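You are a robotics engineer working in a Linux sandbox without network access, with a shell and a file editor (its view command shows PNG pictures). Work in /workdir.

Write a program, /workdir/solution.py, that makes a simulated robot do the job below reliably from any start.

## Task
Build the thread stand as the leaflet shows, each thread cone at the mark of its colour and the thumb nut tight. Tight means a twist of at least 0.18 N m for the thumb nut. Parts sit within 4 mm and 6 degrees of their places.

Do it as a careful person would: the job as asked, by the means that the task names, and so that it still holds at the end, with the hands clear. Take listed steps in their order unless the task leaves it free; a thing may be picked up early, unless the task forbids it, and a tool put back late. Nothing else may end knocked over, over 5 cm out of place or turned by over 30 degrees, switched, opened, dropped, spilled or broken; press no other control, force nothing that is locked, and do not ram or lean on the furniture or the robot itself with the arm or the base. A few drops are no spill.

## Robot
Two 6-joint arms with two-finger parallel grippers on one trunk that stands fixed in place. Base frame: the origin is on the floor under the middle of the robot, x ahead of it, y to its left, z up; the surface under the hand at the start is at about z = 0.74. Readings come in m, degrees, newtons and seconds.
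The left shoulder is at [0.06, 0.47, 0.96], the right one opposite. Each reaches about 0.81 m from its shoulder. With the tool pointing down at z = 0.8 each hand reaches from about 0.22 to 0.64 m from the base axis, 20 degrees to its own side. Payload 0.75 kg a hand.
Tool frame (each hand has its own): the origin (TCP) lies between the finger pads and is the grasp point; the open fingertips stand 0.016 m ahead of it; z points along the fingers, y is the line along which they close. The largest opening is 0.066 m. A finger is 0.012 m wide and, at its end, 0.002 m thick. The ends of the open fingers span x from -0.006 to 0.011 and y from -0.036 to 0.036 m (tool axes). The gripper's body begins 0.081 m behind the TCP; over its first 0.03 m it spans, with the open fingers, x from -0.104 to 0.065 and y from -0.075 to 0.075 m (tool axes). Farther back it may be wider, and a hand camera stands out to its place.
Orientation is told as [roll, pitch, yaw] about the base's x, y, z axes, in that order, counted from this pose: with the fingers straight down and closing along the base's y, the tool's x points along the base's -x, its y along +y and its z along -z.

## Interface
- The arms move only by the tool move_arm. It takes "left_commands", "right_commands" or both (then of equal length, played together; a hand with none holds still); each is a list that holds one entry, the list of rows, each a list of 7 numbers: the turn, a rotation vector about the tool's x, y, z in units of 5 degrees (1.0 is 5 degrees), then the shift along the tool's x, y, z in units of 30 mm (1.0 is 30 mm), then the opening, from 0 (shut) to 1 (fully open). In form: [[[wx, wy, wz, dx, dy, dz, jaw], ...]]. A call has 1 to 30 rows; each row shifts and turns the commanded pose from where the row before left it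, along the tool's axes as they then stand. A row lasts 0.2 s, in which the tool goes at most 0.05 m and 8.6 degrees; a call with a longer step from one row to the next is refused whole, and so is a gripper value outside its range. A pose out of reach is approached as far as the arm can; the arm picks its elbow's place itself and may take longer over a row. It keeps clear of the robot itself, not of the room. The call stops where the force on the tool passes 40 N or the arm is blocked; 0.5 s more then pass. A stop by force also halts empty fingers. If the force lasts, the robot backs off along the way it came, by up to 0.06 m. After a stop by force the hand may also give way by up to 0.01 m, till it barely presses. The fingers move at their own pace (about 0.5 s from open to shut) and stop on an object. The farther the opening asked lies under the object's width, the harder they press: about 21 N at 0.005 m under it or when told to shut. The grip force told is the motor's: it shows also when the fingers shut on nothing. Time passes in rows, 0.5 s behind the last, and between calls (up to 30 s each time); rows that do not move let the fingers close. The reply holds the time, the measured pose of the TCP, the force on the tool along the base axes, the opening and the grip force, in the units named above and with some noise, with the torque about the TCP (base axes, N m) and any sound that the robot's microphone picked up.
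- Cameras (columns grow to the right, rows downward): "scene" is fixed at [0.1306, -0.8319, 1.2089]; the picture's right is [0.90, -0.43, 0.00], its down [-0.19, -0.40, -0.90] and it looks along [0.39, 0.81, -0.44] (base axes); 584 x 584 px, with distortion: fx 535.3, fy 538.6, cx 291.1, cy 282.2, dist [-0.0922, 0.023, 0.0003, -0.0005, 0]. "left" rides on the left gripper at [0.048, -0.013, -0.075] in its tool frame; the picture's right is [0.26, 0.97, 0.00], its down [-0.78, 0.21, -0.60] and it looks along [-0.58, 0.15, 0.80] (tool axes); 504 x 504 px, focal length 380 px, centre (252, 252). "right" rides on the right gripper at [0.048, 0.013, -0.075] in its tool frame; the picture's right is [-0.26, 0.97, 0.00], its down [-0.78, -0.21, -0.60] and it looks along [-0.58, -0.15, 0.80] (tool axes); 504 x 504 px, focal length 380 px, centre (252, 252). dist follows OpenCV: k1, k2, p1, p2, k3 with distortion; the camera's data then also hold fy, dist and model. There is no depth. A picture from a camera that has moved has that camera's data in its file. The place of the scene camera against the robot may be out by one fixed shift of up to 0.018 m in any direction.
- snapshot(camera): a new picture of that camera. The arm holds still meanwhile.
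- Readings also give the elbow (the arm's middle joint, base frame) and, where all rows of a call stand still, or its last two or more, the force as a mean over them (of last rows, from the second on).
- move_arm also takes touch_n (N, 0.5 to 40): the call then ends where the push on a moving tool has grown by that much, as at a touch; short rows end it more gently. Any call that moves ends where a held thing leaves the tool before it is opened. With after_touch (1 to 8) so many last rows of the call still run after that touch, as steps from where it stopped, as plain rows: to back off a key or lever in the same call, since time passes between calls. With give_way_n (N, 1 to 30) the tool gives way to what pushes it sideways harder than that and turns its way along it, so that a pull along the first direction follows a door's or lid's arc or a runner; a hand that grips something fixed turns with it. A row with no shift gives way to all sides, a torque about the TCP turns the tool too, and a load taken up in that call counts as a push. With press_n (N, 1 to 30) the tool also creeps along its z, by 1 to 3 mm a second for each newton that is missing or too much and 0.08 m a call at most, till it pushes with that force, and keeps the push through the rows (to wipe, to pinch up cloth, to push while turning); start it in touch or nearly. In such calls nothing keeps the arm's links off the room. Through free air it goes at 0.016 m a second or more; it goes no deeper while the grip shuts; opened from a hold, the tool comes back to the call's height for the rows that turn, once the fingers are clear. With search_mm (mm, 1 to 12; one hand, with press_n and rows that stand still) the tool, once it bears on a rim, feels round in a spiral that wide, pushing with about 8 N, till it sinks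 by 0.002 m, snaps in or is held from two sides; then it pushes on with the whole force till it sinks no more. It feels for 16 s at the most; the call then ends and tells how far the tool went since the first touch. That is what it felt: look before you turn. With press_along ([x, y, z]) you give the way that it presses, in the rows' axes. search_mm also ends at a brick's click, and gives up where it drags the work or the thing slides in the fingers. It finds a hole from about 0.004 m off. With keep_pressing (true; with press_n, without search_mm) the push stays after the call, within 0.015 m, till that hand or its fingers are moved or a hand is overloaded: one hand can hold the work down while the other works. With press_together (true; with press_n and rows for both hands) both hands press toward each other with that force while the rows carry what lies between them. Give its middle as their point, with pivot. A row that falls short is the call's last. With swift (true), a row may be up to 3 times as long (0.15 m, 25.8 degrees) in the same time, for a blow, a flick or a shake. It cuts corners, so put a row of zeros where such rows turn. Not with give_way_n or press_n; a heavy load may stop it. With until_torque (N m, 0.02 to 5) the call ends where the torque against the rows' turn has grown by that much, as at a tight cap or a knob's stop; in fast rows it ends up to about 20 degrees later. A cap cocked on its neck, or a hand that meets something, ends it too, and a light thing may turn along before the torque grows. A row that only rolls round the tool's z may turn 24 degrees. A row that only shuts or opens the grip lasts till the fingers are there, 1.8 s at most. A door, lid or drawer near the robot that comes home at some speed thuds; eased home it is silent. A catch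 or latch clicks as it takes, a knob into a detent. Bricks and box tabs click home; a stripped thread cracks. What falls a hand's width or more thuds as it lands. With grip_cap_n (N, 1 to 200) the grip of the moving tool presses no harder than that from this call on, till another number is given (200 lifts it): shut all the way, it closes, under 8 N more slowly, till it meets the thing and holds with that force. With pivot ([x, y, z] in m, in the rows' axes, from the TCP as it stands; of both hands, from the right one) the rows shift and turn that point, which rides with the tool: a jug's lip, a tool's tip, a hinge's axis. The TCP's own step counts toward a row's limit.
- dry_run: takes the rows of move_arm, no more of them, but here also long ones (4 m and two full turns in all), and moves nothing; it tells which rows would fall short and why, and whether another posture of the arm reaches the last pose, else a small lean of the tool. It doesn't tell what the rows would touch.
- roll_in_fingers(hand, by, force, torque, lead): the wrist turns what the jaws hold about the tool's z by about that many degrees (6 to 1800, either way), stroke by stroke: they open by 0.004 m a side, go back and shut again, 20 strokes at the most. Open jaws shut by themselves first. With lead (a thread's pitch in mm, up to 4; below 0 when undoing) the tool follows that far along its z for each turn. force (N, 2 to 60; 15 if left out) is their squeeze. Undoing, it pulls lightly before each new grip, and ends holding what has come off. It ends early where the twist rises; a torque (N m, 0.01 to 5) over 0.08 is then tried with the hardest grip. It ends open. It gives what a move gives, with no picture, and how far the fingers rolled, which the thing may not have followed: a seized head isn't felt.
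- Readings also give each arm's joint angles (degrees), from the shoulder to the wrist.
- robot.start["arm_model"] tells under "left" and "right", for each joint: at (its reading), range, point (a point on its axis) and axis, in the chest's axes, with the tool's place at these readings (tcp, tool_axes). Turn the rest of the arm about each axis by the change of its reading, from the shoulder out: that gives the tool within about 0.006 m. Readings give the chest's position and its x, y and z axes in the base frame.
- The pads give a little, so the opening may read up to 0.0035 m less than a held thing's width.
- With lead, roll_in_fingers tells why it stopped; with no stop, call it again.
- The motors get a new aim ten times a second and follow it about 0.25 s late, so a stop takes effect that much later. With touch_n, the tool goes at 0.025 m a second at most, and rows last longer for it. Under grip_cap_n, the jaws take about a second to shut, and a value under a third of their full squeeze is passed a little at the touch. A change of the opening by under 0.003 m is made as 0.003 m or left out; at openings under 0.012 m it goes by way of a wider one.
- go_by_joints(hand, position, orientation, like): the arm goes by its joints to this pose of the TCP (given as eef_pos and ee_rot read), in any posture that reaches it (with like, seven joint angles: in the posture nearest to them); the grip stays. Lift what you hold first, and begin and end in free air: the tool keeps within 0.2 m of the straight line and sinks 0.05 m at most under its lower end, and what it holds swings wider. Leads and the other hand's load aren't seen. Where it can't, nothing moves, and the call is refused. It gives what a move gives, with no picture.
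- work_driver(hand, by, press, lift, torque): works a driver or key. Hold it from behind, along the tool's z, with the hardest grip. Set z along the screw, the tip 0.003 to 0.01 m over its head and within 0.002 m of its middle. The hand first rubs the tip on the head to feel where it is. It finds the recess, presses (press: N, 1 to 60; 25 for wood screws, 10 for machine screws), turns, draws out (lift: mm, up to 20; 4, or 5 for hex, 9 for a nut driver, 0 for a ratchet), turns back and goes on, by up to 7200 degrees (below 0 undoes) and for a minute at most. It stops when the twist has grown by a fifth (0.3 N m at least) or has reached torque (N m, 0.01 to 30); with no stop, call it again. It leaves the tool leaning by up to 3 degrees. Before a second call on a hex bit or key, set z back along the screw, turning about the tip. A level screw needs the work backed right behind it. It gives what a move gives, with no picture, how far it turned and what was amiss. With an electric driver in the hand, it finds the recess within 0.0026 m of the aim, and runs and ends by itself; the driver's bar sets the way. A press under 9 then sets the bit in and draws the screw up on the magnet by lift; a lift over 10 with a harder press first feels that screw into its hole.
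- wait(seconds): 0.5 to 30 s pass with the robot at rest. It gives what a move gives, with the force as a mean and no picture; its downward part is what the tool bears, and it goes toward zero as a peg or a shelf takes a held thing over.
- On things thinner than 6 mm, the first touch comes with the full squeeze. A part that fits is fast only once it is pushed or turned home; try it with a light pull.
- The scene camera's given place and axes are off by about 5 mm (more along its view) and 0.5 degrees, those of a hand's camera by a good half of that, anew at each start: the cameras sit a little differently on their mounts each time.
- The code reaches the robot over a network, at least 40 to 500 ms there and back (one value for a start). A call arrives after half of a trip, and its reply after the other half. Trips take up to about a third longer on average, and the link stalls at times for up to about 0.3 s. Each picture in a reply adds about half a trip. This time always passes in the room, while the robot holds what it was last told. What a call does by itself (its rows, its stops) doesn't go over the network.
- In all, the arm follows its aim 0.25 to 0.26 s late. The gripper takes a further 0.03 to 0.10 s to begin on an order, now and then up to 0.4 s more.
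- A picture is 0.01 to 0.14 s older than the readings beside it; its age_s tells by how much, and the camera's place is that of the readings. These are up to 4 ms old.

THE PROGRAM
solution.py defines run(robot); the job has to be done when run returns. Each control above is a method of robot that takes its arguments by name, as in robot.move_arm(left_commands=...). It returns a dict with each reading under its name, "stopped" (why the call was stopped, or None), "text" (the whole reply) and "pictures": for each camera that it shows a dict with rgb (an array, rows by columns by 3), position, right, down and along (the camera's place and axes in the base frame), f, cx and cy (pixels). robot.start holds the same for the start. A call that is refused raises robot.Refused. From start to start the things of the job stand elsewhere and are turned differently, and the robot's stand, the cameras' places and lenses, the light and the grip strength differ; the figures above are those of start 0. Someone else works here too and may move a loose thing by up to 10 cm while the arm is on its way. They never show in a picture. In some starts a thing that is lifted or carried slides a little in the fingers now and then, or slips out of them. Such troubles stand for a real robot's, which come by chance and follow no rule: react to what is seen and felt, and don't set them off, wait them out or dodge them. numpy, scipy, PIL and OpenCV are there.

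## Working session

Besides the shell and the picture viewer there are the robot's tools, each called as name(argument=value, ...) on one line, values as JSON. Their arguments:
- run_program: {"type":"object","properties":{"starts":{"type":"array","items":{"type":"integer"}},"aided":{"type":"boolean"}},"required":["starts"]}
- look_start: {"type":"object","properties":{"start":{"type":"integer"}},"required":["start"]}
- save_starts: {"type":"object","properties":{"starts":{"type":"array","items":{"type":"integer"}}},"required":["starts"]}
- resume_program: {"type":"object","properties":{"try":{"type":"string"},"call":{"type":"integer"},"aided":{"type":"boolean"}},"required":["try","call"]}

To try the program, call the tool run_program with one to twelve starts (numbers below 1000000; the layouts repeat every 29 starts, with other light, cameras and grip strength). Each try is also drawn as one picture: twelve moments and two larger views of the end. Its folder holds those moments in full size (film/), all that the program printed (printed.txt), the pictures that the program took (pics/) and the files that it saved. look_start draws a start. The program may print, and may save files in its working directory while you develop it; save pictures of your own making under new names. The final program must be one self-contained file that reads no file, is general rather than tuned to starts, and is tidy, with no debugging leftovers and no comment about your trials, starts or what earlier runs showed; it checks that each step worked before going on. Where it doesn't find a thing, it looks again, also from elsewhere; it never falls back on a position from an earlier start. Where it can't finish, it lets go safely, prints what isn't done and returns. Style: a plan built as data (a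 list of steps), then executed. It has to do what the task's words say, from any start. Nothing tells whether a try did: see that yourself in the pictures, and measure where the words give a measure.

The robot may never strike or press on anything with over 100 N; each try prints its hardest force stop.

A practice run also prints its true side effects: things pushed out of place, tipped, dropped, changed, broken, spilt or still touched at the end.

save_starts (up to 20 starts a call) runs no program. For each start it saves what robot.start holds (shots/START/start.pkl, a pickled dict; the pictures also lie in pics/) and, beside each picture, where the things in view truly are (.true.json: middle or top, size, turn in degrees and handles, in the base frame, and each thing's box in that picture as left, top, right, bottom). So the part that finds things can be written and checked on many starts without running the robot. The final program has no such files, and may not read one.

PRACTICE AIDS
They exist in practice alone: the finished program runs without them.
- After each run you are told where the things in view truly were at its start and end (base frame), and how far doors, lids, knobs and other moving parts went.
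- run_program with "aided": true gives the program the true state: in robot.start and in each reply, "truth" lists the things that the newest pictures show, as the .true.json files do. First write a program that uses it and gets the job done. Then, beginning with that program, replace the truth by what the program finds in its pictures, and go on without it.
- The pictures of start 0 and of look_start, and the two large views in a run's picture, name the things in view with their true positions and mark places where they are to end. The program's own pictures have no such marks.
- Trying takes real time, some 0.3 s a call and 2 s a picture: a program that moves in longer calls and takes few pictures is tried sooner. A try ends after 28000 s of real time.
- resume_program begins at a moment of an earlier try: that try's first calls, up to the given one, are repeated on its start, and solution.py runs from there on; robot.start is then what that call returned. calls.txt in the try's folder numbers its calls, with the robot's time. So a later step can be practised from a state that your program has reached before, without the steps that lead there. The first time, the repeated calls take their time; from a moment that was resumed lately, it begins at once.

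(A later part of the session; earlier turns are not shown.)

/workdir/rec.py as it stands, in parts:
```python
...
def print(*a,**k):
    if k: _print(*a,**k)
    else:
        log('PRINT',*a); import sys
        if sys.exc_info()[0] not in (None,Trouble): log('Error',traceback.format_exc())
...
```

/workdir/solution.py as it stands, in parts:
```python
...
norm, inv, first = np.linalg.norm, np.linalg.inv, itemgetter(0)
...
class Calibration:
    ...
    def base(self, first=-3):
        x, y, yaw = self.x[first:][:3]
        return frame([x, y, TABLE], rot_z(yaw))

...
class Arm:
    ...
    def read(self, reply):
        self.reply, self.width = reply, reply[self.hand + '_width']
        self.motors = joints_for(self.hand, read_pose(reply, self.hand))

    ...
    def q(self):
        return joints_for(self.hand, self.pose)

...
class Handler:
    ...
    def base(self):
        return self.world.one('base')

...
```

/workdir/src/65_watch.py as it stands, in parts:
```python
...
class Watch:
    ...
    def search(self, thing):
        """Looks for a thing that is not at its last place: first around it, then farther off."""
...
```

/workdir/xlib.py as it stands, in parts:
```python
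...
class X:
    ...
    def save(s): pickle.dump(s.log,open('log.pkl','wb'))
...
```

View /workdir/runs/040_start102/film.png

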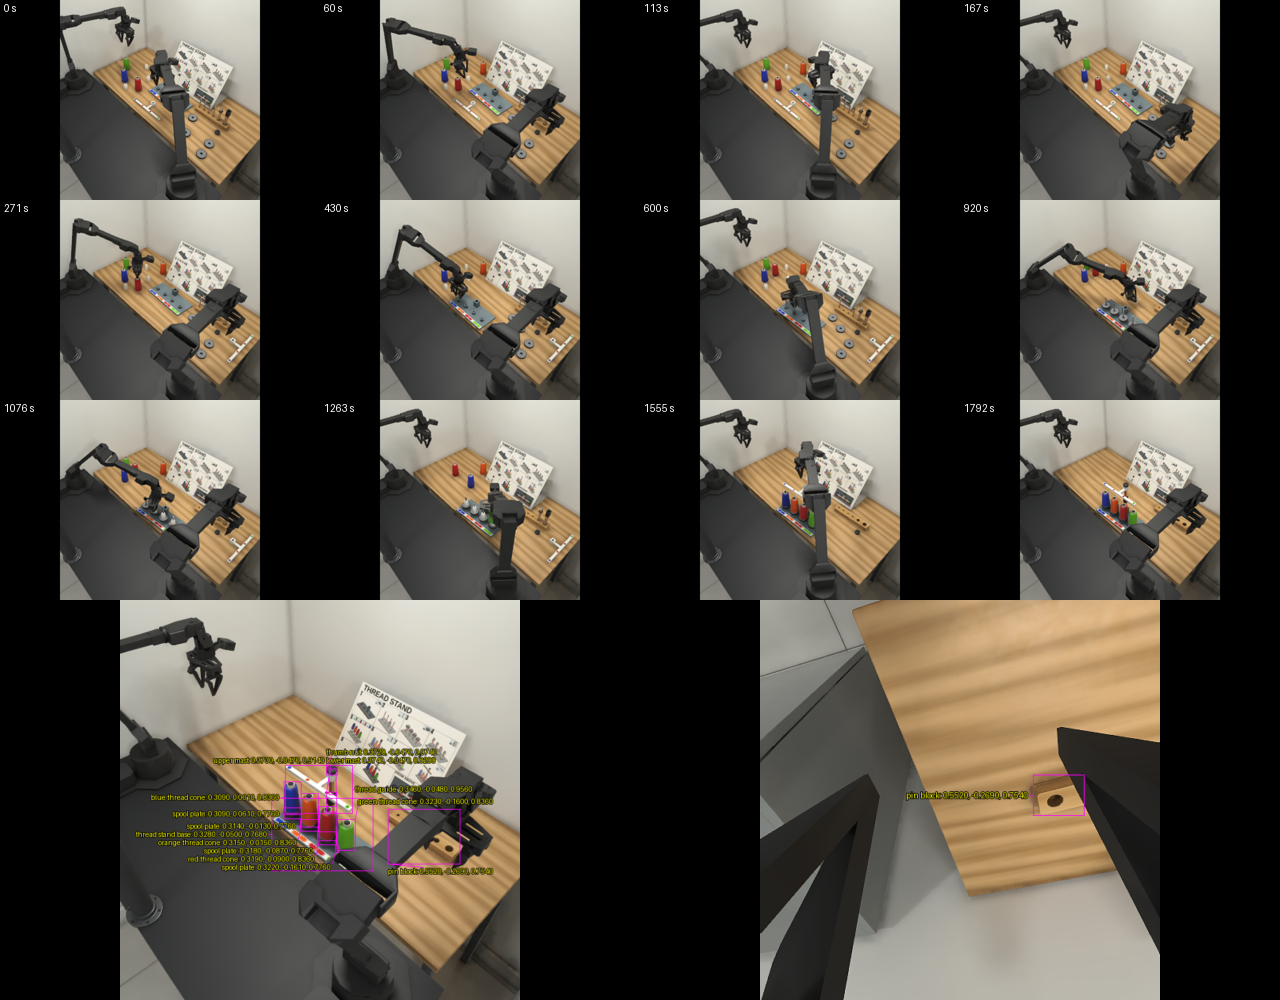

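```bash
cd /workdir && cat > chk.py <<'EOF'
import numpy as np
# base(x,y,turn); cones blue..green; plates seen; lower mast, upper mast, guide (x,y,turn); nut
E={100:((374,-86,-88),[(359,24),(361,-48),(364,-125),(365,-197)],[(361,-49),(358,24),(365,-197)],[(419,-84,2),(418,-84,1),(392,-85,-89)],(418,-84)),
101:((323,-42,-85),[(301,68),(307,-7),(315,-81),(320,-154)],[(308,-5),(321,-152),(302,68)],[(369,-38,5),(367,-38,5),(340,-40,-86)],(366,-38)),
102:((328,-50,-87),[(309,61),(315,-15),(319,-90),(323,-160)],[(309,61),(314,-13),(318,-87),(322,-161)],[(374,-47,-87),(373,-47,3),(346,-48,-87)],(372,-47)),
103:((301,-27,-86),[(283,83),(287,8),(291,-64),(296,-138)],[(282,83),(286,9),(295,-138)],[(346,-24,4),(345,-24,3),(318,-25,-88)],(344,-24)),
104:((296,-22,-87),[(276,89),(283,13),(287,-60),(291,-133)],[(289,-134),(285,-59),(283,14),(277,88)],[(342,-19,-86),(342,-20,5),(315,-22,-86)],(341,-20)),
105:((290,-25,-87),[(273,85),(276,12),(279,-64),(284,-139)],[(273,85),(283,-137),(280,-63),(277,12)],[(336,-23,4),(336,-23,5),(309,-25,-86)],(336,-23)),
106:((328,-45,-88),[(311,64),(315,-9),(319,-83),(320,-156)],[(317,-83),(319,-157),(315,-9),(312,65)],[(374,-44,2),(373,-44,2),(346,-44,-89)],(372,-44)),
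107:((420,-124,-90),[(410,-13),(409,-89),(408,-161),(409,-236)],[(408,-13),(408,-87),(408,-235),(409,-161)],[(465,-124,-90),(464,-124,-90),(437,-124,-90)],(463,-124)),
108:((287,-22,-88),[(270,89),(273,14),(277,-60),(281,-134)],[(273,14),(276,-59),(270,89),(281,-133)],[(333,-20,3),(332,-20,3),(305,-20,-89)],(331,-19)),
109:((286,-21,-87),[(267,90),(273,14),(276,-59),(280,-133)],[(276,-59),(280,-134),(268,89),(272,15)],[(332,-19,4),(332,-19,6),(306,-21,-85)],(332,-19))}
B=np.array([(-12,74*(1.5-i)) for i in range(4)])
for s,(b,c,p,m,n) in E.items():
    a=np.radians(b[2]+90); R=np.array([[np.cos(a),-np.sin(a)],[np.sin(a),np.cos(a)]]); L=lambda q:(np.array(q[:2])-b[:2])@R
    print(s,'cones %.1f'%max(np.linalg.norm(L(q)-B[i]) for i,q in enumerate(c)),'plates %.1f'%max(np.linalg.norm(L(q)-B,axis=1).min() for q in p),
      'masts %.1f'%max(np.linalg.norm(L(q)-[46,0]) for q in m[:2]),'guide %.1f'%np.linalg.norm(L(m[2])-[19.5,0]),'nut %.1f'%np.linalg.norm(L(n)-[46,0]),'turn',[(q[2]-b[2]+45)%90-45 for q in m])
EOF
python chk.py; ls runs/041_start109 runs/041_start109/film; grep -il "thud\|crack" runs/04[01]*/calls.txt; head -c 600 runs/041_start109/calls.txt
python - <<'EOF'
from PIL import Image, ImageDraw
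import glob
S=Image.new('RGB',(1650,660))
for i,d in enumerate(sorted(glob.glob('/workdir/runs/04[01]_start*'))):
    f=sorted(glob.glob(d+'/film/*'))[-1]; im=Image.open(f).convert('RGB'); w=im.width
    im=im.crop((int(.3*w),int(.25*w),int(.8*w),int(.75*w))).resize((330,330),Image.LANCZOS); ImageDraw.Draw(im).text((4,4),d[-3:]+' '+f.split('/')[-1],fill='red'); S.paste(im,(330*(i%5),330*(i//5)))
S.save('/workdir/v/a.png')
EOF
md5sum solution.py runs/04[01]*/solution.py | cut -c1-32 | sort | uniq -c
```

```text
100 cones 1.8 plates 0.9 masts 2.0 guide 1.5 nut 2.0 turn [0, -1, -1]
101 cones 1.3 plates 1.6 masts 1.8 guide 2.4 nut 2.8 turn [0, 0, -1]
102 cones 2.6 plates 1.4 masts 1.1 guide 1.8 nut 2.0 turn [0, 0, 0]
103 cones 1.7 plates 1.9 masts 1.9 guide 2.5 nut 2.9 turn [0, -1, -2]
104 cones 2.3 plates 1.2 masts 0.6 guide 1.1 nut 1.0 turn [1, 2, 1]
105 cones 2.5 plates 1.1 masts 0.4 guide 1.1 nut 0.4 turn [1, 2, 1]
106 cones 1.9 plates 1.1 masts 1.1 guide 1.5 nut 2.1 turn [0, 0, -1]
107 cones 2.2 plates 1.0 masts 2.0 guide 2.5 nut 3.0 turn [0, 0, 0]
108 cones 2.2 plates 2.1 masts 1.0 guide 2.0 nut 2.4 turn [1, 1, -1]
109 cones 1.6 plates 1.5 masts 0.4 guide 1.1 nut 0.4 turn [1, 3, 2]
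runs/041_start109:
calls.txt
film
film.png
pics
printed.txt
solution.py

runs/041_start109/film:
00_0s.png
01_56s.png
02_119s.png
03_173s.png
04_287s.png
05_402s.png
06_622s.png
07_856s.png
08_1064s.png
09_1243s.png
10_1531s.png
11_1774s.png
1 1.4 s go_by_joints
2 3.5 s go_by_joints
3 9.2 s move_arm
4 9.3 s snapshot
5 21.2 s move_arm
6 24.6 s move_arm
7 24.8 s snapshot
8 38.6 s move_arm
9 43.8 s move_arm
10 43.9 s snapshot
11 51.0 s move_arm
12 56.3 s move_arm
13 56.4 s snapshot
14 63.6 s move_arm
15 65.6 s move_arm
16 65.7 s snapshot
17 73.2 s move_arm
18 74.4 s move_arm
19 74.6 s snapshot
20 80.9 s move_arm
21 87.4 s move_arm
22 87.5 s snapshot
23 94.6 s move_arm
24 94.7 s snapshot
25 102.2 s move_arm
26 103.9 s move_arm
27 104.0 s snapshot
28 107.6 s move_arm
29 107.7 s snapshot
30 112.9 s move_arm
31 113.0 s snapshot
32 119.2      11 aaf38088b129a5212d2629ba64294023
```

View /workdir/v/a.png

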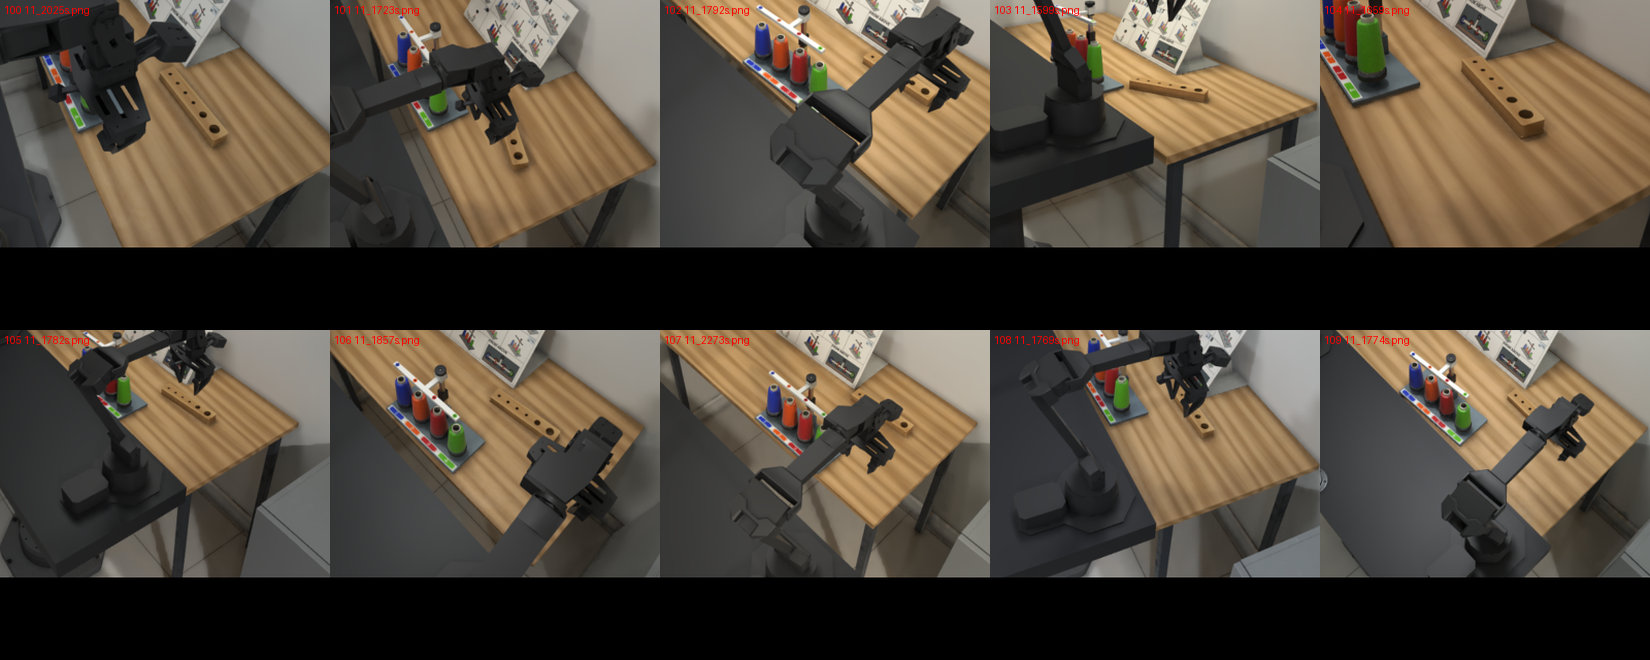

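run_program(starts=[110,111,112,113,114], aided=false)

```text
start 110: the program ran to its end; ended at 1962 s after 1035 calls; force stops 0; side effects: none; picture: runs/042_start110/film.png
truly, at the start (base frame, m): thread stand base middle [0.545, 0.045, 0.768], turned -90.0 degrees; spool pin middle [0.6, -0.159, 0.796], turned -97.0 degrees; spool plate middle [0.461, -0.43, 0.744], turned 175.0 degrees; cone holder middle [0.557, 0.445, 0.759], turned -110.0 degrees; blue thread cone middle [0.53, 0.34, 0.795], turned 50.0 degrees; spool pin middle [0.596, -0.194, 0.796], turned -97.0 degrees; spool plate middle [0.439, -0.239, 0.744], turned -89.0 degrees; cone holder middle [0.324, 0.362, 0.759], turned -163.0 degrees; orange thread cone middle [0.629, 0.312, 0.795], turned -106.0 degrees; spool pin middle [0.591, -0.229, 0.796], turned -97.0 degrees; spool plate middle [0.391, -0.133, 0.744], turned -146.0 degrees; cone holder middle [0.72, 0.316, 0.759], turned -115.0 degrees; red thread cone middle [0.54, 0.24, 0.795], turned -85.0 degrees; spool pin middle [0.587, -0.263, 0.796], turned -97.0 degrees; spool plate middle [0.475, -0.342, 0.744], turned -109.0 degrees; cone holder middle [0.432, 0.346, 0.759], turned -173.0 degrees
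truly, at the end (base frame, m): thread stand base middle [0.376, -0.094, 0.768], turned -89.0 degrees; spool plate middle [0.361, 0.017, 0.776], turned -137.0 degrees; blue thread cone middle [0.362, 0.016, 0.836], turned 6.0 degrees; spool plate middle [0.363, -0.056, 0.776], turned -14.0 degrees; orange thread cone middle [0.364, -0.057, 0.836], turned -148.0 degrees; spool plate middle [0.367, -0.205, 0.776], turned -145.0 degrees; red thread cone middle [0.364, -0.131, 0.836], turned -104.0 degrees; spool plate middle [0.365, -0.131, 0.776], turned -107.0 degrees; green thread cone middle [0.368, -0.206, 0.836], turned -102.0 degrees; lower mast middle [0.422, -0.093, 0.819], turned 2.0 degrees; upper mast middle [0.422, -0.093, 0.914], turned -87.0 degrees; thread guide middle [0.395, -0.093, 0.956], turned -88.0 degrees; thumb nut middle [0.422, -0.093, 0.974], turned 35.0 degrees
The thumb nut took a twist of about 0.35 N m.
The thread stand is built.

start 111: the program ran to its end; ended at 1885 s after 861 calls; force stops 0; side effects: none; picture: runs/042_start111/film.png
truly, at the start (base frame, m): thread stand base middle [0.447, 0.049, 0.768], turned -91.0 degrees; spool pin middle [0.517, -0.202, 0.796], turned -92.0 degrees; spool plate middle [0.364, -0.201, 0.744], turned -124.0 degrees; cone holder middle [0.392, 0.383, 0.759], turned 78.0 degrees; blue thread cone middle [0.32, 0.218, 0.795], turned -125.0 degrees; spool pin middle [0.516, -0.237, 0.796], turned -92.0 degrees; spool plate middle [0.348, -0.471, 0.744], turned 82.0 degrees; cone holder middle [0.622, 0.358, 0.759], turned 75.0 degrees; orange thread cone middle [0.463, 0.365, 0.795], turned 75.0 degrees; spool pin middle [0.514, -0.272, 0.796], turned -92.0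 degrees; spool plate middle [0.44, -0.342, 0.744], turned -92.0 degrees; cone holder middle [0.531, 0.317, 0.759], turned -100.0 degrees; red thread cone middle [0.408, 0.278, 0.795], turned -14.0 degrees; spool pin middle [0.513, -0.307, 0.796], turned -92.0 degrees; spool plate middle [0.655, -0.28, 0.744], turned -157.0 degrees; cone holder middle [0.335, 0.388, 0.759], turned -91.0 degrees
truly, at the end (base frame, m): thread stand base middle [0.289, -0.021, 0.768], turned -86.0 degrees; spool plate middle [0.268, 0.088, 0.776], turned -29.0 degrees; blue thread cone middle [0.269, 0.087, 0.836], turned -133.0 degrees; spool plate middle [0.274, 0.015, 0.776], turned 87.0 degrees; orange thread cone middle [0.275, 0.013, 0.836], turned 17.0 degrees; spool plate middle [0.285, -0.133, 0.776], turned -73.0 degrees; red thread cone middle [0.279, -0.059, 0.836], turned -55.0 degrees; spool plate middle [0.28, -0.058, 0.776], turned -3.0 degrees; green thread cone middle [0.286, -0.133, 0.836], turned 110.0 degrees; lower mast middle [0.335, -0.017, 0.82], turned 5.0 degrees; upper mast middle [0.334, -0.017, 0.914], turned 5.0 degrees; thread guide middle [0.307, -0.019, 0.956], turned -86.0 degrees; thumb nut middle [0.333, -0.017, 0.974], turned -147.0 degrees; pin block middle [0.505, -0.302, 0.754], turned -91.0 degrees
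plate 4: the fingers missed the plate
The thumb nut took a twist of about 0.32 N m.
The thread stand is built.

start 112: the program ran to its end; ended at 1916 s after 905 calls; force stops 0; side effects: none; picture: runs/042_start112/film.png
truly, at the start (base frame, m): thread stand base middle [0.448, 0.046, 0.768], turned -95.0 degrees; spool pin middle [0.491, -0.158, 0.796], turned -87.0 degrees; spool plate middle [0.284, -0.24, 0.744], turned -86.0 degrees; cone holder middle [0.419, 0.433, 0.759], turned -11.0 degrees; blue thread cone middle [0.515, 0.336, 0.795], turned 171.0 degrees; spool pin middle [0.493, -0.193, 0.796], turned -87.0 degrees; spool plate middle [0.406, -0.178, 0.744], turned 95.0 degrees; cone holder middle [0.347, 0.347, 0.759], turned 178.0 degrees; orange thread cone middle [0.699, 0.364, 0.795], turned -179.0 degrees; spool pin middle [0.494, -0.228, 0.796], turned -87.0 degrees; spool plate middle [0.407, -0.417, 0.744], turned 97.0 degrees; cone holder middle [0.412, 0.371, 0.759], turned 60.0 degrees; red thread cone middle [0.322, 0.259, 0.795], turned -125.0 degrees; spool pin middle [0.496, -0.262, 0.796], turned -87.0 degrees; spool plate middle [0.3, -0.45, 0.744], turned -91.0 degrees; cone holder middle [0.308, 0.133, 0.759], turned -75.0 degrees
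truly, at the end (base frame, m): thread stand base middle [0.288, -0.015, 0.768], turned -86.0 degrees; spool pin middle [0.268, 0.095, 0.802], turned -96.0 degrees; spool plate middle [0.283, -0.126, 0.776], turned -91.0 degrees; blue thread cone middle [0.268, 0.095, 0.836], turned 127.0 degrees; spool plate middle [0.267, 0.095, 0.776], turned -171.0 degrees; orange thread cone middle [0.272, 0.022, 0.836], turned -74.0 degrees; spool plate middle [0.272, 0.021, 0.776], turned 102.0 degrees; red thread cone middle [0.279, -0.054, 0.836], turned -156.0 degrees; spool plate middle [0.278, -0.052, 0.776], turned -42.0 degrees; green thread cone middle [0.283, -0.127, 0.836], turned 2.0 degrees; lower mast middle [0.333, -0.012, 0.82], turned 4.0 degrees; upper mast middle [0.332, -0.012, 0.914], turned 4.0 degrees; thread guide middle [0.305, -0.014, 0.956], turned -87.0 degrees; thumb nut middle [0.331, -0.013, 0.974], turned 163.0 degrees; pin block middle [0.493, -0.256, 0.754], turned -87.0 degrees
slide the base within reach: the guide arm is not at its place
The thumb nut took a twist of about 0.47 N m.
The thread stand is built.

start 113: the program ran to its end; ended at 1682 s after 831 calls; force stops 0; side effects: none; picture: runs/042_start113/film.png
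truly, at the start (base frame, m): thread stand base middle [0.445, 0.05, 0.768], turned -90.0 degrees; spool pin middle [0.509, -0.164, 0.796], turned -92.0 degrees; spool plate middle [0.426, -0.226, 0.744], turned 37.0 degrees; cone holder middle [0.53, 0.381, 0.759], turned -67.0 degrees; blue thread cone middle [0.404, 0.37, 0.795], turned -68.0 degrees; spool pin middle [0.508, -0.199, 0.796], turned -92.0 degrees; spool plate middle [0.352, -0.386, 0.744], turned -179.0 degrees; orange thread cone middle [0.581, 0.301, 0.795], turned 18.0 degrees; spool pin middle [0.507, -0.234, 0.796], turned -92.0 degrees; cone holder middle [0.233, 0.219, 0.759], turned -111.0 degrees; red thread cone middle [0.299, 0.252, 0.795], turned 108.0 degrees; spool plate middle [0.387, -0.465, 0.744], turned -89.0 degrees; cone holder middle [0.259, 0.341, 0.759], turned 169.0 degrees; green thread cone middle [0.632, 0.386, 0.795], turned -40.0 degrees; lower mast middle [0.504, -0.354, 0.813], turned -92.0 degrees; thread guide middle [0.298, 0.025, 0.751], turned -98.0 degrees
truly, at the end (base frame, m): thread stand base middle [0.293, -0.022, 0.768], turned -87.0 degrees; spool plate middle [0.287, -0.132, 0.776], turned -32.0 degrees; blue thread cone middle [0.273, 0.087, 0.836], turned -111.0 degrees; orange thread cone middle [0.28, 0.013, 0.836], turned -55.0 degrees; spool plate middle [0.274, 0.088, 0.776], turned 15.0 degrees; red thread cone middle [0.282, -0.06, 0.836], turned 84.0 degrees; spool plate middle [0.279, 0.015, 0.776], turned -101.0 degrees; green thread cone middle [0.287, -0.133, 0.836], turned -56.0 degrees; lower mast middle [0.339, -0.019, 0.819], turned -86.0 degrees; upper mast middle [0.338, -0.019, 0.914], turned 4.0 degrees; thread guide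 middle [0.311, -0.021, 0.956], turned -86.0 degrees; thumb nut middle [0.337, -0.019, 0.974], turned -172.0 degrees; pin block middle [0.5, -0.263, 0.754], turned -91.0 degrees
The thumb nut took a twist of about 0.33 N m.
The thread stand is built.

start 114: the program ran to its end; ended at 1803 s after 913 calls; force stops 0; side effects: none; picture: runs/042_start114/film.png
truly, at the start (base frame, m): thread stand base middle [0.495, 0.047, 0.768], turned -96.0 degrees; spool pin middle [0.557, -0.165, 0.796], turned -90.0 degrees; spool plate middle [0.356, -0.43, 0.744], turned -90.0 degrees; cone holder middle [0.424, 0.292, 0.759], turned -30.0 degrees; blue thread cone middle [0.361, 0.405, 0.795], turned -97.0 degrees; spool pin middle [0.558, -0.2, 0.796], turned -90.0 degrees; spool plate middle [0.446, -0.234, 0.744], turned -71.0 degrees; cone holder middle [0.498, 0.241, 0.759], turned 73.0 degrees; orange thread cone middle [0.578, 0.351, 0.795], turned -70.0 degrees; spool pin middle [0.558, -0.235, 0.796], turned -90.0 degrees; spool plate middle [0.646, -0.244, 0.744], turned 24.0 degrees; cone holder middle [0.272, 0.069, 0.759], turned 52.0 degrees; red thread cone middle [0.351, 0.244, 0.795], turned -93.0 degrees; spool pin middle [0.558, -0.27, 0.796], turned -90.0 degrees; spool plate middle [0.356, -0.212, 0.744], turned 111.0 degrees; cone holder middle [0.488, 0.492, 0.759], turned -115.0 degrees
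truly, at the end (base frame, m): thread stand base middle [0.326, -0.045, 0.768], turned -86.0 degrees; spool plate middle [0.316, -0.082, 0.776], turned -20.0 degrees; blue thread cone middle [0.306, 0.064, 0.836], turned -139.0 degrees; spool plate middle [0.306, 0.066, 0.776], turned -53.0 degrees; orange thread cone middle [0.312, -0.008, 0.836], turned -111.0 degrees; spool plate middle [0.323, -0.156, 0.776], turned 58.0 degrees; red thread cone middle [0.317, -0.084, 0.836], turned -116.0 degrees; spool plate middle [0.311, -0.009, 0.776], turned 176.0 degrees; green thread cone middle [0.325, -0.155, 0.836], turned -7.0 degrees; lower mast middle [0.372, -0.041, 0.82], turned 4.0 degrees; upper mast middle [0.371, -0.041, 0.914], turned 4.0 degrees; thread guide middle [0.344, -0.043, 0.956], turned -87.0 degrees; thumb nut middle [0.37, -0.041, 0.974], turned -9.0 degrees; pin block middle [0.548, -0.265, 0.754], turned -89.0 degrees
The thumb nut took a twist of about 0.30 N m.
The thread stand is built.
```

run_program(starts=[115,116,117,120,121], aided=false)

```text
start 115: the program ran to its end; ended at 1741 s after 888 calls; force stops 0; side effects: none; picture: runs/043_start115/film.png
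truly, at the start (base frame, m): thread stand base middle [0.496, 0.064, 0.768], turned -88.0 degrees; spool pin middle [0.477, -0.167, 0.796], turned -82.0 degrees; spool plate middle [0.263, -0.168, 0.744], turned 31.0 degrees; cone holder middle [0.333, 0.191, 0.759], turned 174.0 degrees; blue thread cone middle [0.456, 0.383, 0.795], turned 30.0 degrees; spool pin middle [0.482, -0.202, 0.796], turned -82.0 degrees; spool plate middle [0.369, -0.431, 0.744], turned -141.0 degrees; cone holder middle [0.353, 0.279, 0.759], turned -172.0 degrees; orange thread cone middle [0.673, 0.317, 0.795], turned 15.0 degrees; spool pin middle [0.486, -0.237, 0.796], turned -82.0 degrees; spool plate middle [0.383, -0.164, 0.744], turned -106.0 degrees; cone holder middle [0.613, 0.387, 0.759], turned 147.0 degrees; red thread cone middle [0.513, 0.27, 0.795], turned -63.0 degrees; spool pin middle [0.491, -0.272, 0.796], turned -82.0 degrees; spool plate middle [0.393, -0.323, 0.744], turned -97.0 degrees; cone holder middle [0.306, 0.429, 0.759], turned 167.0 degrees
truly, at the end (base frame, m): thread stand base middle [0.327, -0.049, 0.768], turned -87.0 degrees; spool pin middle [0.309, 0.061, 0.802], turned -128.0 degrees; spool plate middle [0.309, 0.062, 0.776], turned -98.0 degrees; blue thread cone middle [0.309, 0.063, 0.836], turned -13.0 degrees; spool plate middle [0.317, -0.087, 0.776], turned -94.0 degrees; orange thread cone middle [0.315, -0.013, 0.836], turned -31.0 degrees; spool plate middle [0.313, -0.013, 0.776], turned -44.0 degrees; red thread cone middle [0.319, -0.088, 0.836], turned -90.0 degrees; spool plate middle [0.322, -0.16, 0.776], turned -93.0 degrees; green thread cone middle [0.321, -0.16, 0.836], turned -15.0 degrees; lower mast middle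 [0.373, -0.046, 0.82], turned 3.0 degrees; upper mast middle [0.371, -0.046, 0.914], turned 3.0 degrees; thread guide middle [0.344, -0.047, 0.956], turned -88.0 degrees; thumb nut middle [0.371, -0.046, 0.974], turned -74.0 degrees; pin block middle [0.484, -0.267, 0.754], turned -81.0 degrees
The thumb nut took a twist of about 0.42 N m.
The thread stand is built.

start 116: the program ran to its end; ended at 1731 s after 855 calls; force stops 0; side effects: none; picture: runs/043_start116/film.png
truly, at the start (base frame, m): thread stand base middle [0.404, 0.039, 0.768], turned -89.0 degrees; spool pin middle [0.5, -0.165, 0.796], turned -90.0 degrees; spool plate middle [0.313, -0.41, 0.744], turned 128.0 degrees; cone holder middle [0.342, 0.343, 0.759], turned -32.0 degrees; blue thread cone middle [0.432, 0.348, 0.795], turned -121.0 degrees; spool pin middle [0.5, -0.2, 0.796], turned -90.0 degrees; spool plate middle [0.336, -0.177, 0.744], turned -97.0 degrees; cone holder middle [0.276, 0.436, 0.759], turned -101.0 degrees; orange thread cone middle [0.668, 0.305, 0.795], turned 2.0 degrees; spool pin middle [0.5, -0.235, 0.796], turned -90.0 degrees; spool plate middle [0.328, -0.287, 0.744], turned 110.0 degrees; cone holder middle [0.501, 0.436, 0.759], turned 113.0 degrees; red thread cone middle [0.452, 0.25, 0.795], turned -112.0 degrees; spool pin middle [0.5, -0.27, 0.796], turned -90.0 degrees; spool plate middle [0.687, -0.333, 0.744], turned -16.0 degrees; cone holder middle [0.252, 0.374, 0.759], turned 54.0 degrees
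truly, at the end (base frame, m): thread stand base middle [0.289, -0.024, 0.768], turned -86.0 degrees; spool plate middle [0.279, -0.061, 0.776], turned 126.0 degrees; blue thread cone middle [0.268, 0.087, 0.836], turned -164.0 degrees; spool plate middle [0.268, 0.087, 0.776], turned 2.0 degrees; orange thread cone middle [0.275, 0.01, 0.836], turned -25.0 degrees; spool plate middle [0.274, 0.013, 0.776], turned 82.0 degrees; red thread cone middle [0.28, -0.064, 0.836], turned -151.0 degrees; green thread cone middle [0.287, -0.136, 0.836], turned -90.0 degrees; lower mast middle [0.334, -0.02, 0.82], turned -85.0 degrees; upper mast middle [0.333, -0.02, 0.914], turned 5.0 degrees; thread guide middle [0.307, -0.022, 0.956], turned -86.0 degrees; thumb nut middle [0.333, -0.02, 0.974], turned -101.0 degrees; pin block middle [0.497, -0.263, 0.754], turned -89.0 degrees
The thumb nut took a twist of about 0.33 N m.
The thread stand is built.

start 117: the program ran to its end; ended at 1707 s after 814 calls; force stops 0; side effects: none; picture: runs/043_start117/film.png
truly, at the start (base frame, m): thread stand base middle [0.504, 0.096, 0.768], turned -93.0 degrees; spool pin middle [0.548, -0.119, 0.796], turned -88.0 degrees; spool plate middle [0.329, -0.206, 0.744], turned 170.0 degrees; cone holder middle [0.399, 0.325, 0.759], turned -16.0 degrees; blue thread cone middle [0.49, 0.412, 0.795], turned -14.0 degrees; spool pin middle [0.549, -0.154, 0.796], turned -88.0 degrees; spool plate middle [0.634, -0.409, 0.744], turned 64.0 degrees; cone holder middle [0.449, 0.479, 0.759], turned -159.0 degrees; orange thread cone middle [0.677, 0.383, 0.795], turned 3.0 degrees; spool pin middle [0.55, -0.189, 0.796], turned -88.0 degrees; spool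 plate middle [0.326, -0.374, 0.744], turned -67.0 degrees; cone holder middle [0.301, 0.349, 0.759], turned 94.0 degrees; red thread cone middle [0.507, 0.325, 0.795], turned -82.0 degrees; spool pin middle [0.551, -0.224, 0.796], turned -88.0 degrees; spool plate middle [0.692, -0.224, 0.744], turned -165.0 degrees; cone holder middle [0.363, 0.267, 0.759], turned 13.0 degrees
truly, at the end (base frame, m): thread stand base middle [0.325, -0.044, 0.768], turned -89.0 degrees; spool plate middle [0.313, -0.006, 0.776], turned -131.0 degrees; blue thread cone middle [0.311, 0.069, 0.836], turned -57.0 degrees; spool plate middle [0.311, 0.068, 0.776], turned 117.0 degrees; orange thread cone middle [0.314, -0.007, 0.836], turned -41.0 degrees; spool plate middle [0.314, -0.081, 0.776], turned -22.0 degrees; red thread cone middle [0.316, -0.084, 0.836], turned -139.0 degrees; spool plate middle [0.315, -0.155, 0.776], turned -43.0 degrees; green thread cone middle [0.315, -0.154, 0.836], turned -87.0 degrees; lower mast middle [0.371, -0.043, 0.819], turned 2.0 degrees; upper mast middle [0.371, -0.043, 0.914], turned 3.0 degrees; thread guide middle [0.344, -0.043, 0.956], turned -89.0 degrees; thumb nut middle [0.371, -0.043, 0.974], turned -163.0 degrees
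plate 4: the right arm was at the end of its reach
The thumb nut took a twist of about 0.45 N m.
The thread stand is built.

start 120: the program ran to its end; ended at 1796 s after 891 calls; force stops 0; side effects: none; picture: runs/043_start120/film.png
truly, at the start (base frame, m): thread stand base middle [0.445, 0.037, 0.768], turned -92.0 degrees; spool pin middle [0.5, -0.165, 0.796], turned -90.0 degrees; spool plate middle [0.32, -0.164, 0.744], turned 75.0 degrees; cone holder middle [0.277, 0.333, 0.759], turned 101.0 degrees; blue thread cone middle [0.339, 0.261, 0.795], turned -123.0 degrees; spool pin middle [0.5, -0.2, 0.796], turned -90.0 degrees; spool plate middle [0.287, -0.271, 0.744], turned 107.0 degrees; cone holder middle [0.256, 0.28, 0.759], turned -65.0 degrees; orange thread cone middle [0.612, 0.358, 0.795], turned 100.0 degrees; spool pin middle [0.5, -0.235, 0.796], turned -90.0 degrees; spool plate middle [0.6, -0.241, 0.744], turned -161.0 degrees; cone holder middle [0.352, 0.39, 0.759], turned -58.0 degrees; red thread cone middle [0.432, 0.328, 0.795], turned 92.0 degrees; spool pin middle [0.5, -0.27, 0.796], turned -90.0 degrees; spool plate middle [0.392, -0.302, 0.744], turned 101.0 degrees; cone holder middle [0.467, 0.441, 0.759], turned 40.0 degrees
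truly, at the end (base frame, m): thread stand base middle [0.29, -0.02, 0.768], turned -86.0 degrees; spool plate middle [0.277, 0.016, 0.776], turned -79.0 degrees; blue thread cone middle [0.271, 0.09, 0.836], turned -149.0 degrees; spool plate middle [0.286, -0.13, 0.776], turned 95.0 degrees; orange thread cone middle [0.276, 0.016, 0.836], turned 61.0 degrees; spool plate middle [0.28, -0.057, 0.776], turned -173.0 degrees; red thread cone middle [0.281, -0.056, 0.836], turned 34.0 degrees; spool plate middle [0.271, 0.091, 0.776], turned -149.0 degrees; green thread cone middle [0.284, -0.131, 0.836], turned 37.0 degrees; lower mast middle [0.336, -0.016, 0.82], turned 4.0 degrees; upper mast middle [0.335, -0.017, 0.914], turned 4.0 degrees; thread guide middle [0.308, -0.018, 0.956], turned -87.0 degrees; thumb nut middle [0.334, -0.017, 0.974], turned 104.0 degrees; pin block middle [0.495, -0.264, 0.754], turned -89.0 degrees
slide the base within reach: the fingers missed the plate
thumb nut: the fingers do not come to rest around the thumb nut
The thumb nut took a twist of about 0.40 N m.
The thread stand is built.

start 121: the program ran to its end; ended at 1928 s after 823 calls; force stops 0; side effects: none; picture: runs/043_start121/film.png
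truly, at the start (base frame, m): thread stand base middle [0.477, 0.04, 0.768], turned -89.0 degrees; spool pin middle [0.543, -0.152, 0.796], turned -92.0 degrees; spool plate middle [0.342, -0.181, 0.744], turned -10.0 degrees; cone holder middle [0.303, 0.353, 0.759], turned -108.0 degrees; blue thread cone middle [0.371, 0.331, 0.795], turned -90.0 degrees; spool pin middle [0.541, -0.187, 0.796], turned -92.0 degrees; spool plate middle [0.431, -0.249, 0.744], turned 24.0 degrees; cone holder middle [0.314, 0.232, 0.759], turned 57.0 degrees; orange thread cone middle [0.618, 0.42, 0.795], turned -150.0 degrees; spool pin middle [0.54, -0.222, 0.796], turned -92.0 degrees; spool plate middle [0.653, -0.408, 0.744], turned 37.0 degrees; cone holder middle [0.381, 0.264, 0.759], turned -40.0 degrees; red thread cone middle [0.563, 0.315, 0.795], turned 128.0 degrees; spool pin middle [0.539, -0.257, 0.796], turned -92.0 degrees; spool plate middle [0.434, -0.34, 0.744], turned 20.0 degrees; cone holder middle [0.405, 0.452, 0.759], turned -137.0 degrees
truly, at the end (base frame, m): thread stand base middle [0.325, -0.046, 0.768], turned -87.0 degrees; spool plate middle [0.312, -0.01, 0.776], turned 62.0 degrees; blue thread cone middle [0.308, 0.062, 0.836], turned -119.0 degrees; spool plate middle [0.307, 0.064, 0.776], turned 41.0 degrees; orange thread cone middle [0.311, -0.012, 0.836], turned 156.0 degrees; spool plate middle [0.319, -0.157, 0.776], turned 88.0 degrees; red thread cone middle [0.315, -0.086, 0.836], turned 72.0 degrees; spool plate middle [0.316, -0.083, 0.776], turned 60.0 degrees; green thread cone middle [0.318, -0.158, 0.836], turned -15.0 degrees; lower mast middle [0.371, -0.044, 0.82], turned 3.0 degrees; upper mast middle [0.37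, -0.043, 0.914], turned 3.0 degrees; thread guide middle [0.343, -0.044, 0.956], turned -88.0 degrees; thumb nut middle [0.369, -0.043, 0.974], turned 133.0 degrees; pin block middle [0.531, -0.253, 0.754], turned -91.0 degrees
slide the base within reach: the guide arm is not at its place
The thumb nut took a twist of about 0.35 N m.
The thread stand is built.
```

```bash
cd /workdir && python - <<'EOF'
s=open('chk.py').read()
new='''E={110:((376,-94,-89),[(362,16),(364,-57),(364,-131),(368,-206)],[(361,17),(363,-56),(367,-205),(365,-131)],[(422,-93,2),(422,-93,-87),(395,-93,-88)],(422,-93)),
111:((289,-21,-86),[(269,87),(275,13),(279,-59),(286,-133)],[(268,88),(274,15),(285,-133),(280,-58)],[(335,-17,5),(334,-17,5),(307,-19,-86)],(333,-17)),
112:((288,-15,-86),[(268,95),(272,22),(279,-54),(283,-127)],[(283,-126),(267,95),(272,21),(278,-52)],[(333,-12,4),(332,-12,4),(305,-14,-87)],(331,-13)),
113:((293,-22,-87),[(273,87),(280,13),(282,-60),(287,-133)],[(287,-132),(274,88),(279,15)],[(339,-19,-86),(338,-19,4),(311,-21,-86)],(337,-19)),
114:((326,-45,-86),[(306,64),(312,-8),(317,-84),(325,-155)],[(316,-82),(306,66),(323,-156),(311,-9)],[(372,-41,4),(371,-41,4),(344,-43,-87)],(370,-41)),
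115:((327,-49,-87),[(309,63),(315,-13),(319,-88),(321,-160)],[(309,62),(317,-87),(313,-13),(322,-160)],[(373,-46,3),(371,-46,3),(344,-47,-88)],(371,-46)),
116:((289,-24,-86),[(268,87),(275,10),(280,-64),(287,-136)],[(279,-61),(268,87),(274,13)],[(334,-20,-85),(333,-20,5),(307,-22,-86)],(333,-20)),
117:((325,-44,-89),[(311,69),(314,-7),(316,-84),(315,-154)],[(313,-6),(311,68),(314,-81),(315,-155)],[(371,-43,2),(371,-43,3),(344,-43,-89)],(371,-43)),
120:((290,-20,-86),[(271,90),(276,16),(281,-56),(284,-131)],[(277,16),(286,-130),(280,-57),(271,91)],[(336,-16,4),(335,-17,4),(308,-18,-87)],(334,-17)),
121:((325,-46,-87),[(308,62),(311,-12),(315,-86),(318,-158)],[(312,-10),(307,64),(319,-157),(316,-83)],[(371,-44,3),(370,-43,3),(343,-44,-88)],(369,-43))}
'''
exec(s[:s.index('E={')]+new+s[s.index('B=np'):])
from PIL import Image, ImageDraw
import glob
S=Image.new('RGB',(1650,660))
for i,d in enumerate(sorted(glob.glob('/workdir/runs/04[23]_start*'))):
    im=Image.open(sorted(glob.glob(d+'/film/*'))[-1]).convert('RGB'); h=im.height
    im=im.crop((int(.15*h),int(.1*h),int(.85*h),int(.8*h))).resize((330,330),Image.LANCZOS); ImageDraw.Draw(im).text((4,4),d[-3:],fill='red'); S.paste(im,(330*(i%5),330*(i//5)))
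S.save('/workdir/v/a.png')
EOF
md5sum solution.py runs/04[0-3]*/solution.py | cut -c1-32 | sort | uniq -c; grep -v "twist\|is built" runs/04[0-3]*/printed.txt | cut -c6-150; grep -h twist runs/04[0-3]*/printed.txt | awk '{print $9}' | sort | sed -n '1p;$p'
```

```text
110 cones 2.2 plates 1.3 masts 0.2 guide 0.8 nut 0.2 turn [1, 2, 1]
111 cones 2.1 plates 1.6 masts 1.2 guide 1.6 nut 2.0 turn [1, 1, 0]
112 cones 1.7 plates 1.5 masts 1.9 guide 2.5 nut 3.1 turn [0, 0, -1]
113 cones 2.5 plates 1.5 masts 1.1 guide 1.5 nut 2.0 turn [1, 1, 1]
114 cones 3.6 plates 1.4 masts 1.2 guide 1.6 nut 2.0 turn [0, 0, -1]
115 cones 2.5 plates 1.3 masts 2.0 guide 2.7 nut 2.0 turn [0, 0, -1]
116 cones 2.3 plates 1.7 masts 2.0 guide 1.6 nut 2.0 turn [1, 1, 0]
117 cones 3.7 plates 1.4 masts 0.2 guide 0.8 nut 0.2 turn [1, 2, 0]
120 cones 1.9 plates 1.6 masts 0.9 guide 1.6 nut 1.9 turn [0, 0, -1]
121 cones 2.4 plates 1.2 masts 1.1 guide 1.8 nut 2.0 turn [0, 0, -1]
     21 aaf38088b129a5212d2629ba64294023
040_start102/printed.txt:slide the base within reach: the left arm was stopped: stopped in row 9 (left hand): the held thing left the tool; the c
040_start102/printed.txt:cone 4: the right arm was stopped: stopped in row 4 (right hand): the held thing left the tool; the commanded pose is no
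040_start104/printed.txt:slide the base within reach: the plate is not at its place
040_start104/printed.txt:cone 1: the left arm was stopped: stopped in row 6 (left hand): the held thing left the tool; the commanded pose is now 
041_start106/printed.txt:holder 4: the holder is not at its place
041_start109/printed.txt:plate 1: the right arm was stopped: stopped in row 5 (right hand): the held thing left the tool; the commanded pose is n
042_start111/printed.txt:plate 4: the fingers missed the plate
042_start112/printed.txt:slide the base within reach: the guide arm is not at its place
043_start117/printed.txt:plate 4: the right arm was at the end of its reach
043_start120/printed.txt:slide the base within reach: the fingers missed the plate
043_start120/printed.txt:thumb nut: the fingers do not come to rest around the thumb nut
043_start121/printed.txt:slide the base within reach: the guide arm is not at its place
0.26
0.47
```

View /workdir/v/a.png

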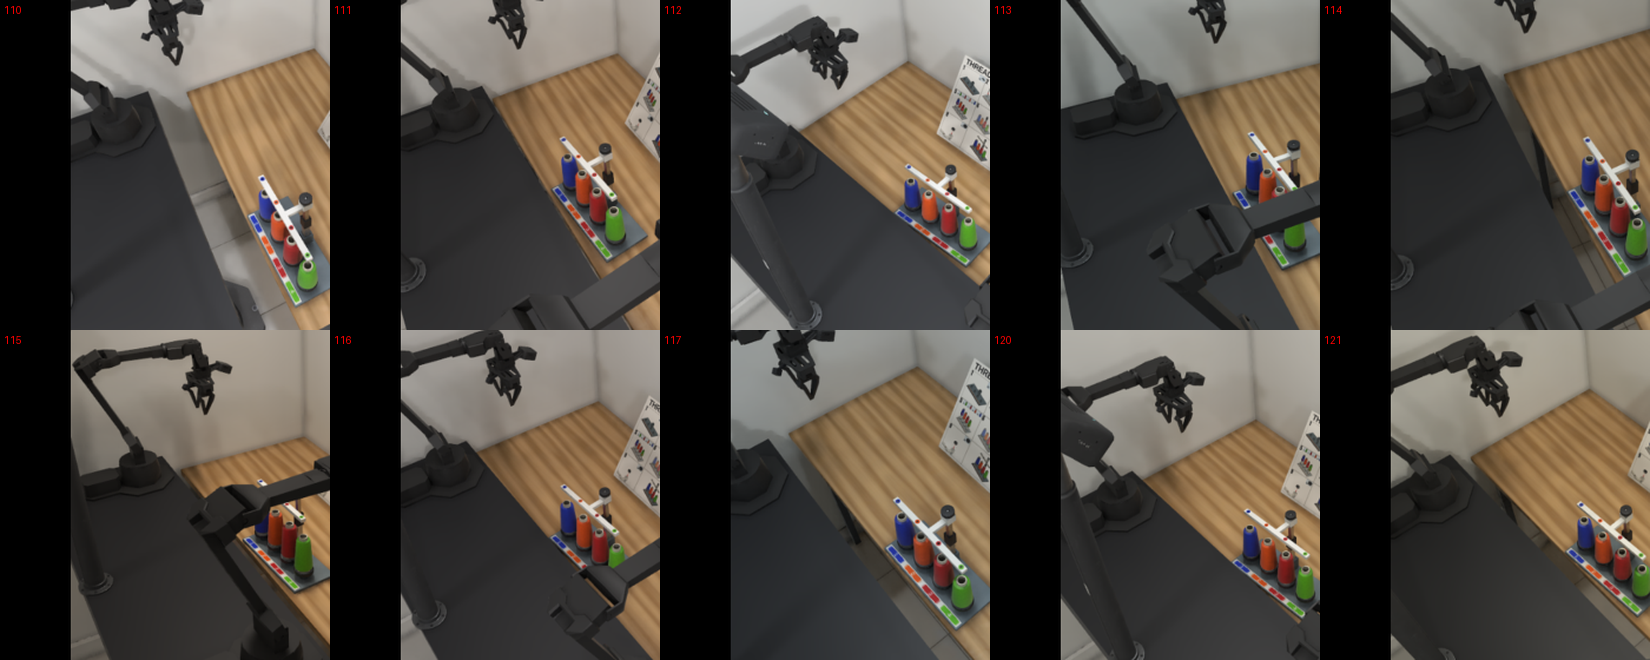

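```bash
cd /workdir && python - <<'EOF'
import re,glob,numpy as np
D=[];S=[]
for f in sorted(glob.glob('runs/03[3-9]_start*/dev.txt')):
    for l in open(f):
        m=re.search(r'alone (\w+) cone v\d+ True sup (\S+) n \d+ \[(.*)\]',l)
        if m: D.append(np.array(m[3].split(),float))
        if 'cone does not sit' in l: S.append(f)
D=np.array(D); r=np.hypot(D[:,0],D[:,1]); print(len(r),'camera: mean',D.mean(0).round(2),'sd',D.std(0).round(2)); print(np.histogram(r,np.arange(0,5.1,.5))[0],np.sort(r)[-8:].round(1),S)
EOF
```

```text
164 camera: mean [-0.31 -0.03  1.16  0.14  0.2   0.  ] sd [0.75 0.88 0.61 0.21 0.21 0.11]
[27 50 51 25  8  2  1  0  0  0] [2.1 2.2 2.2 2.2 2.3 2.6 2.6 3.1] []
```

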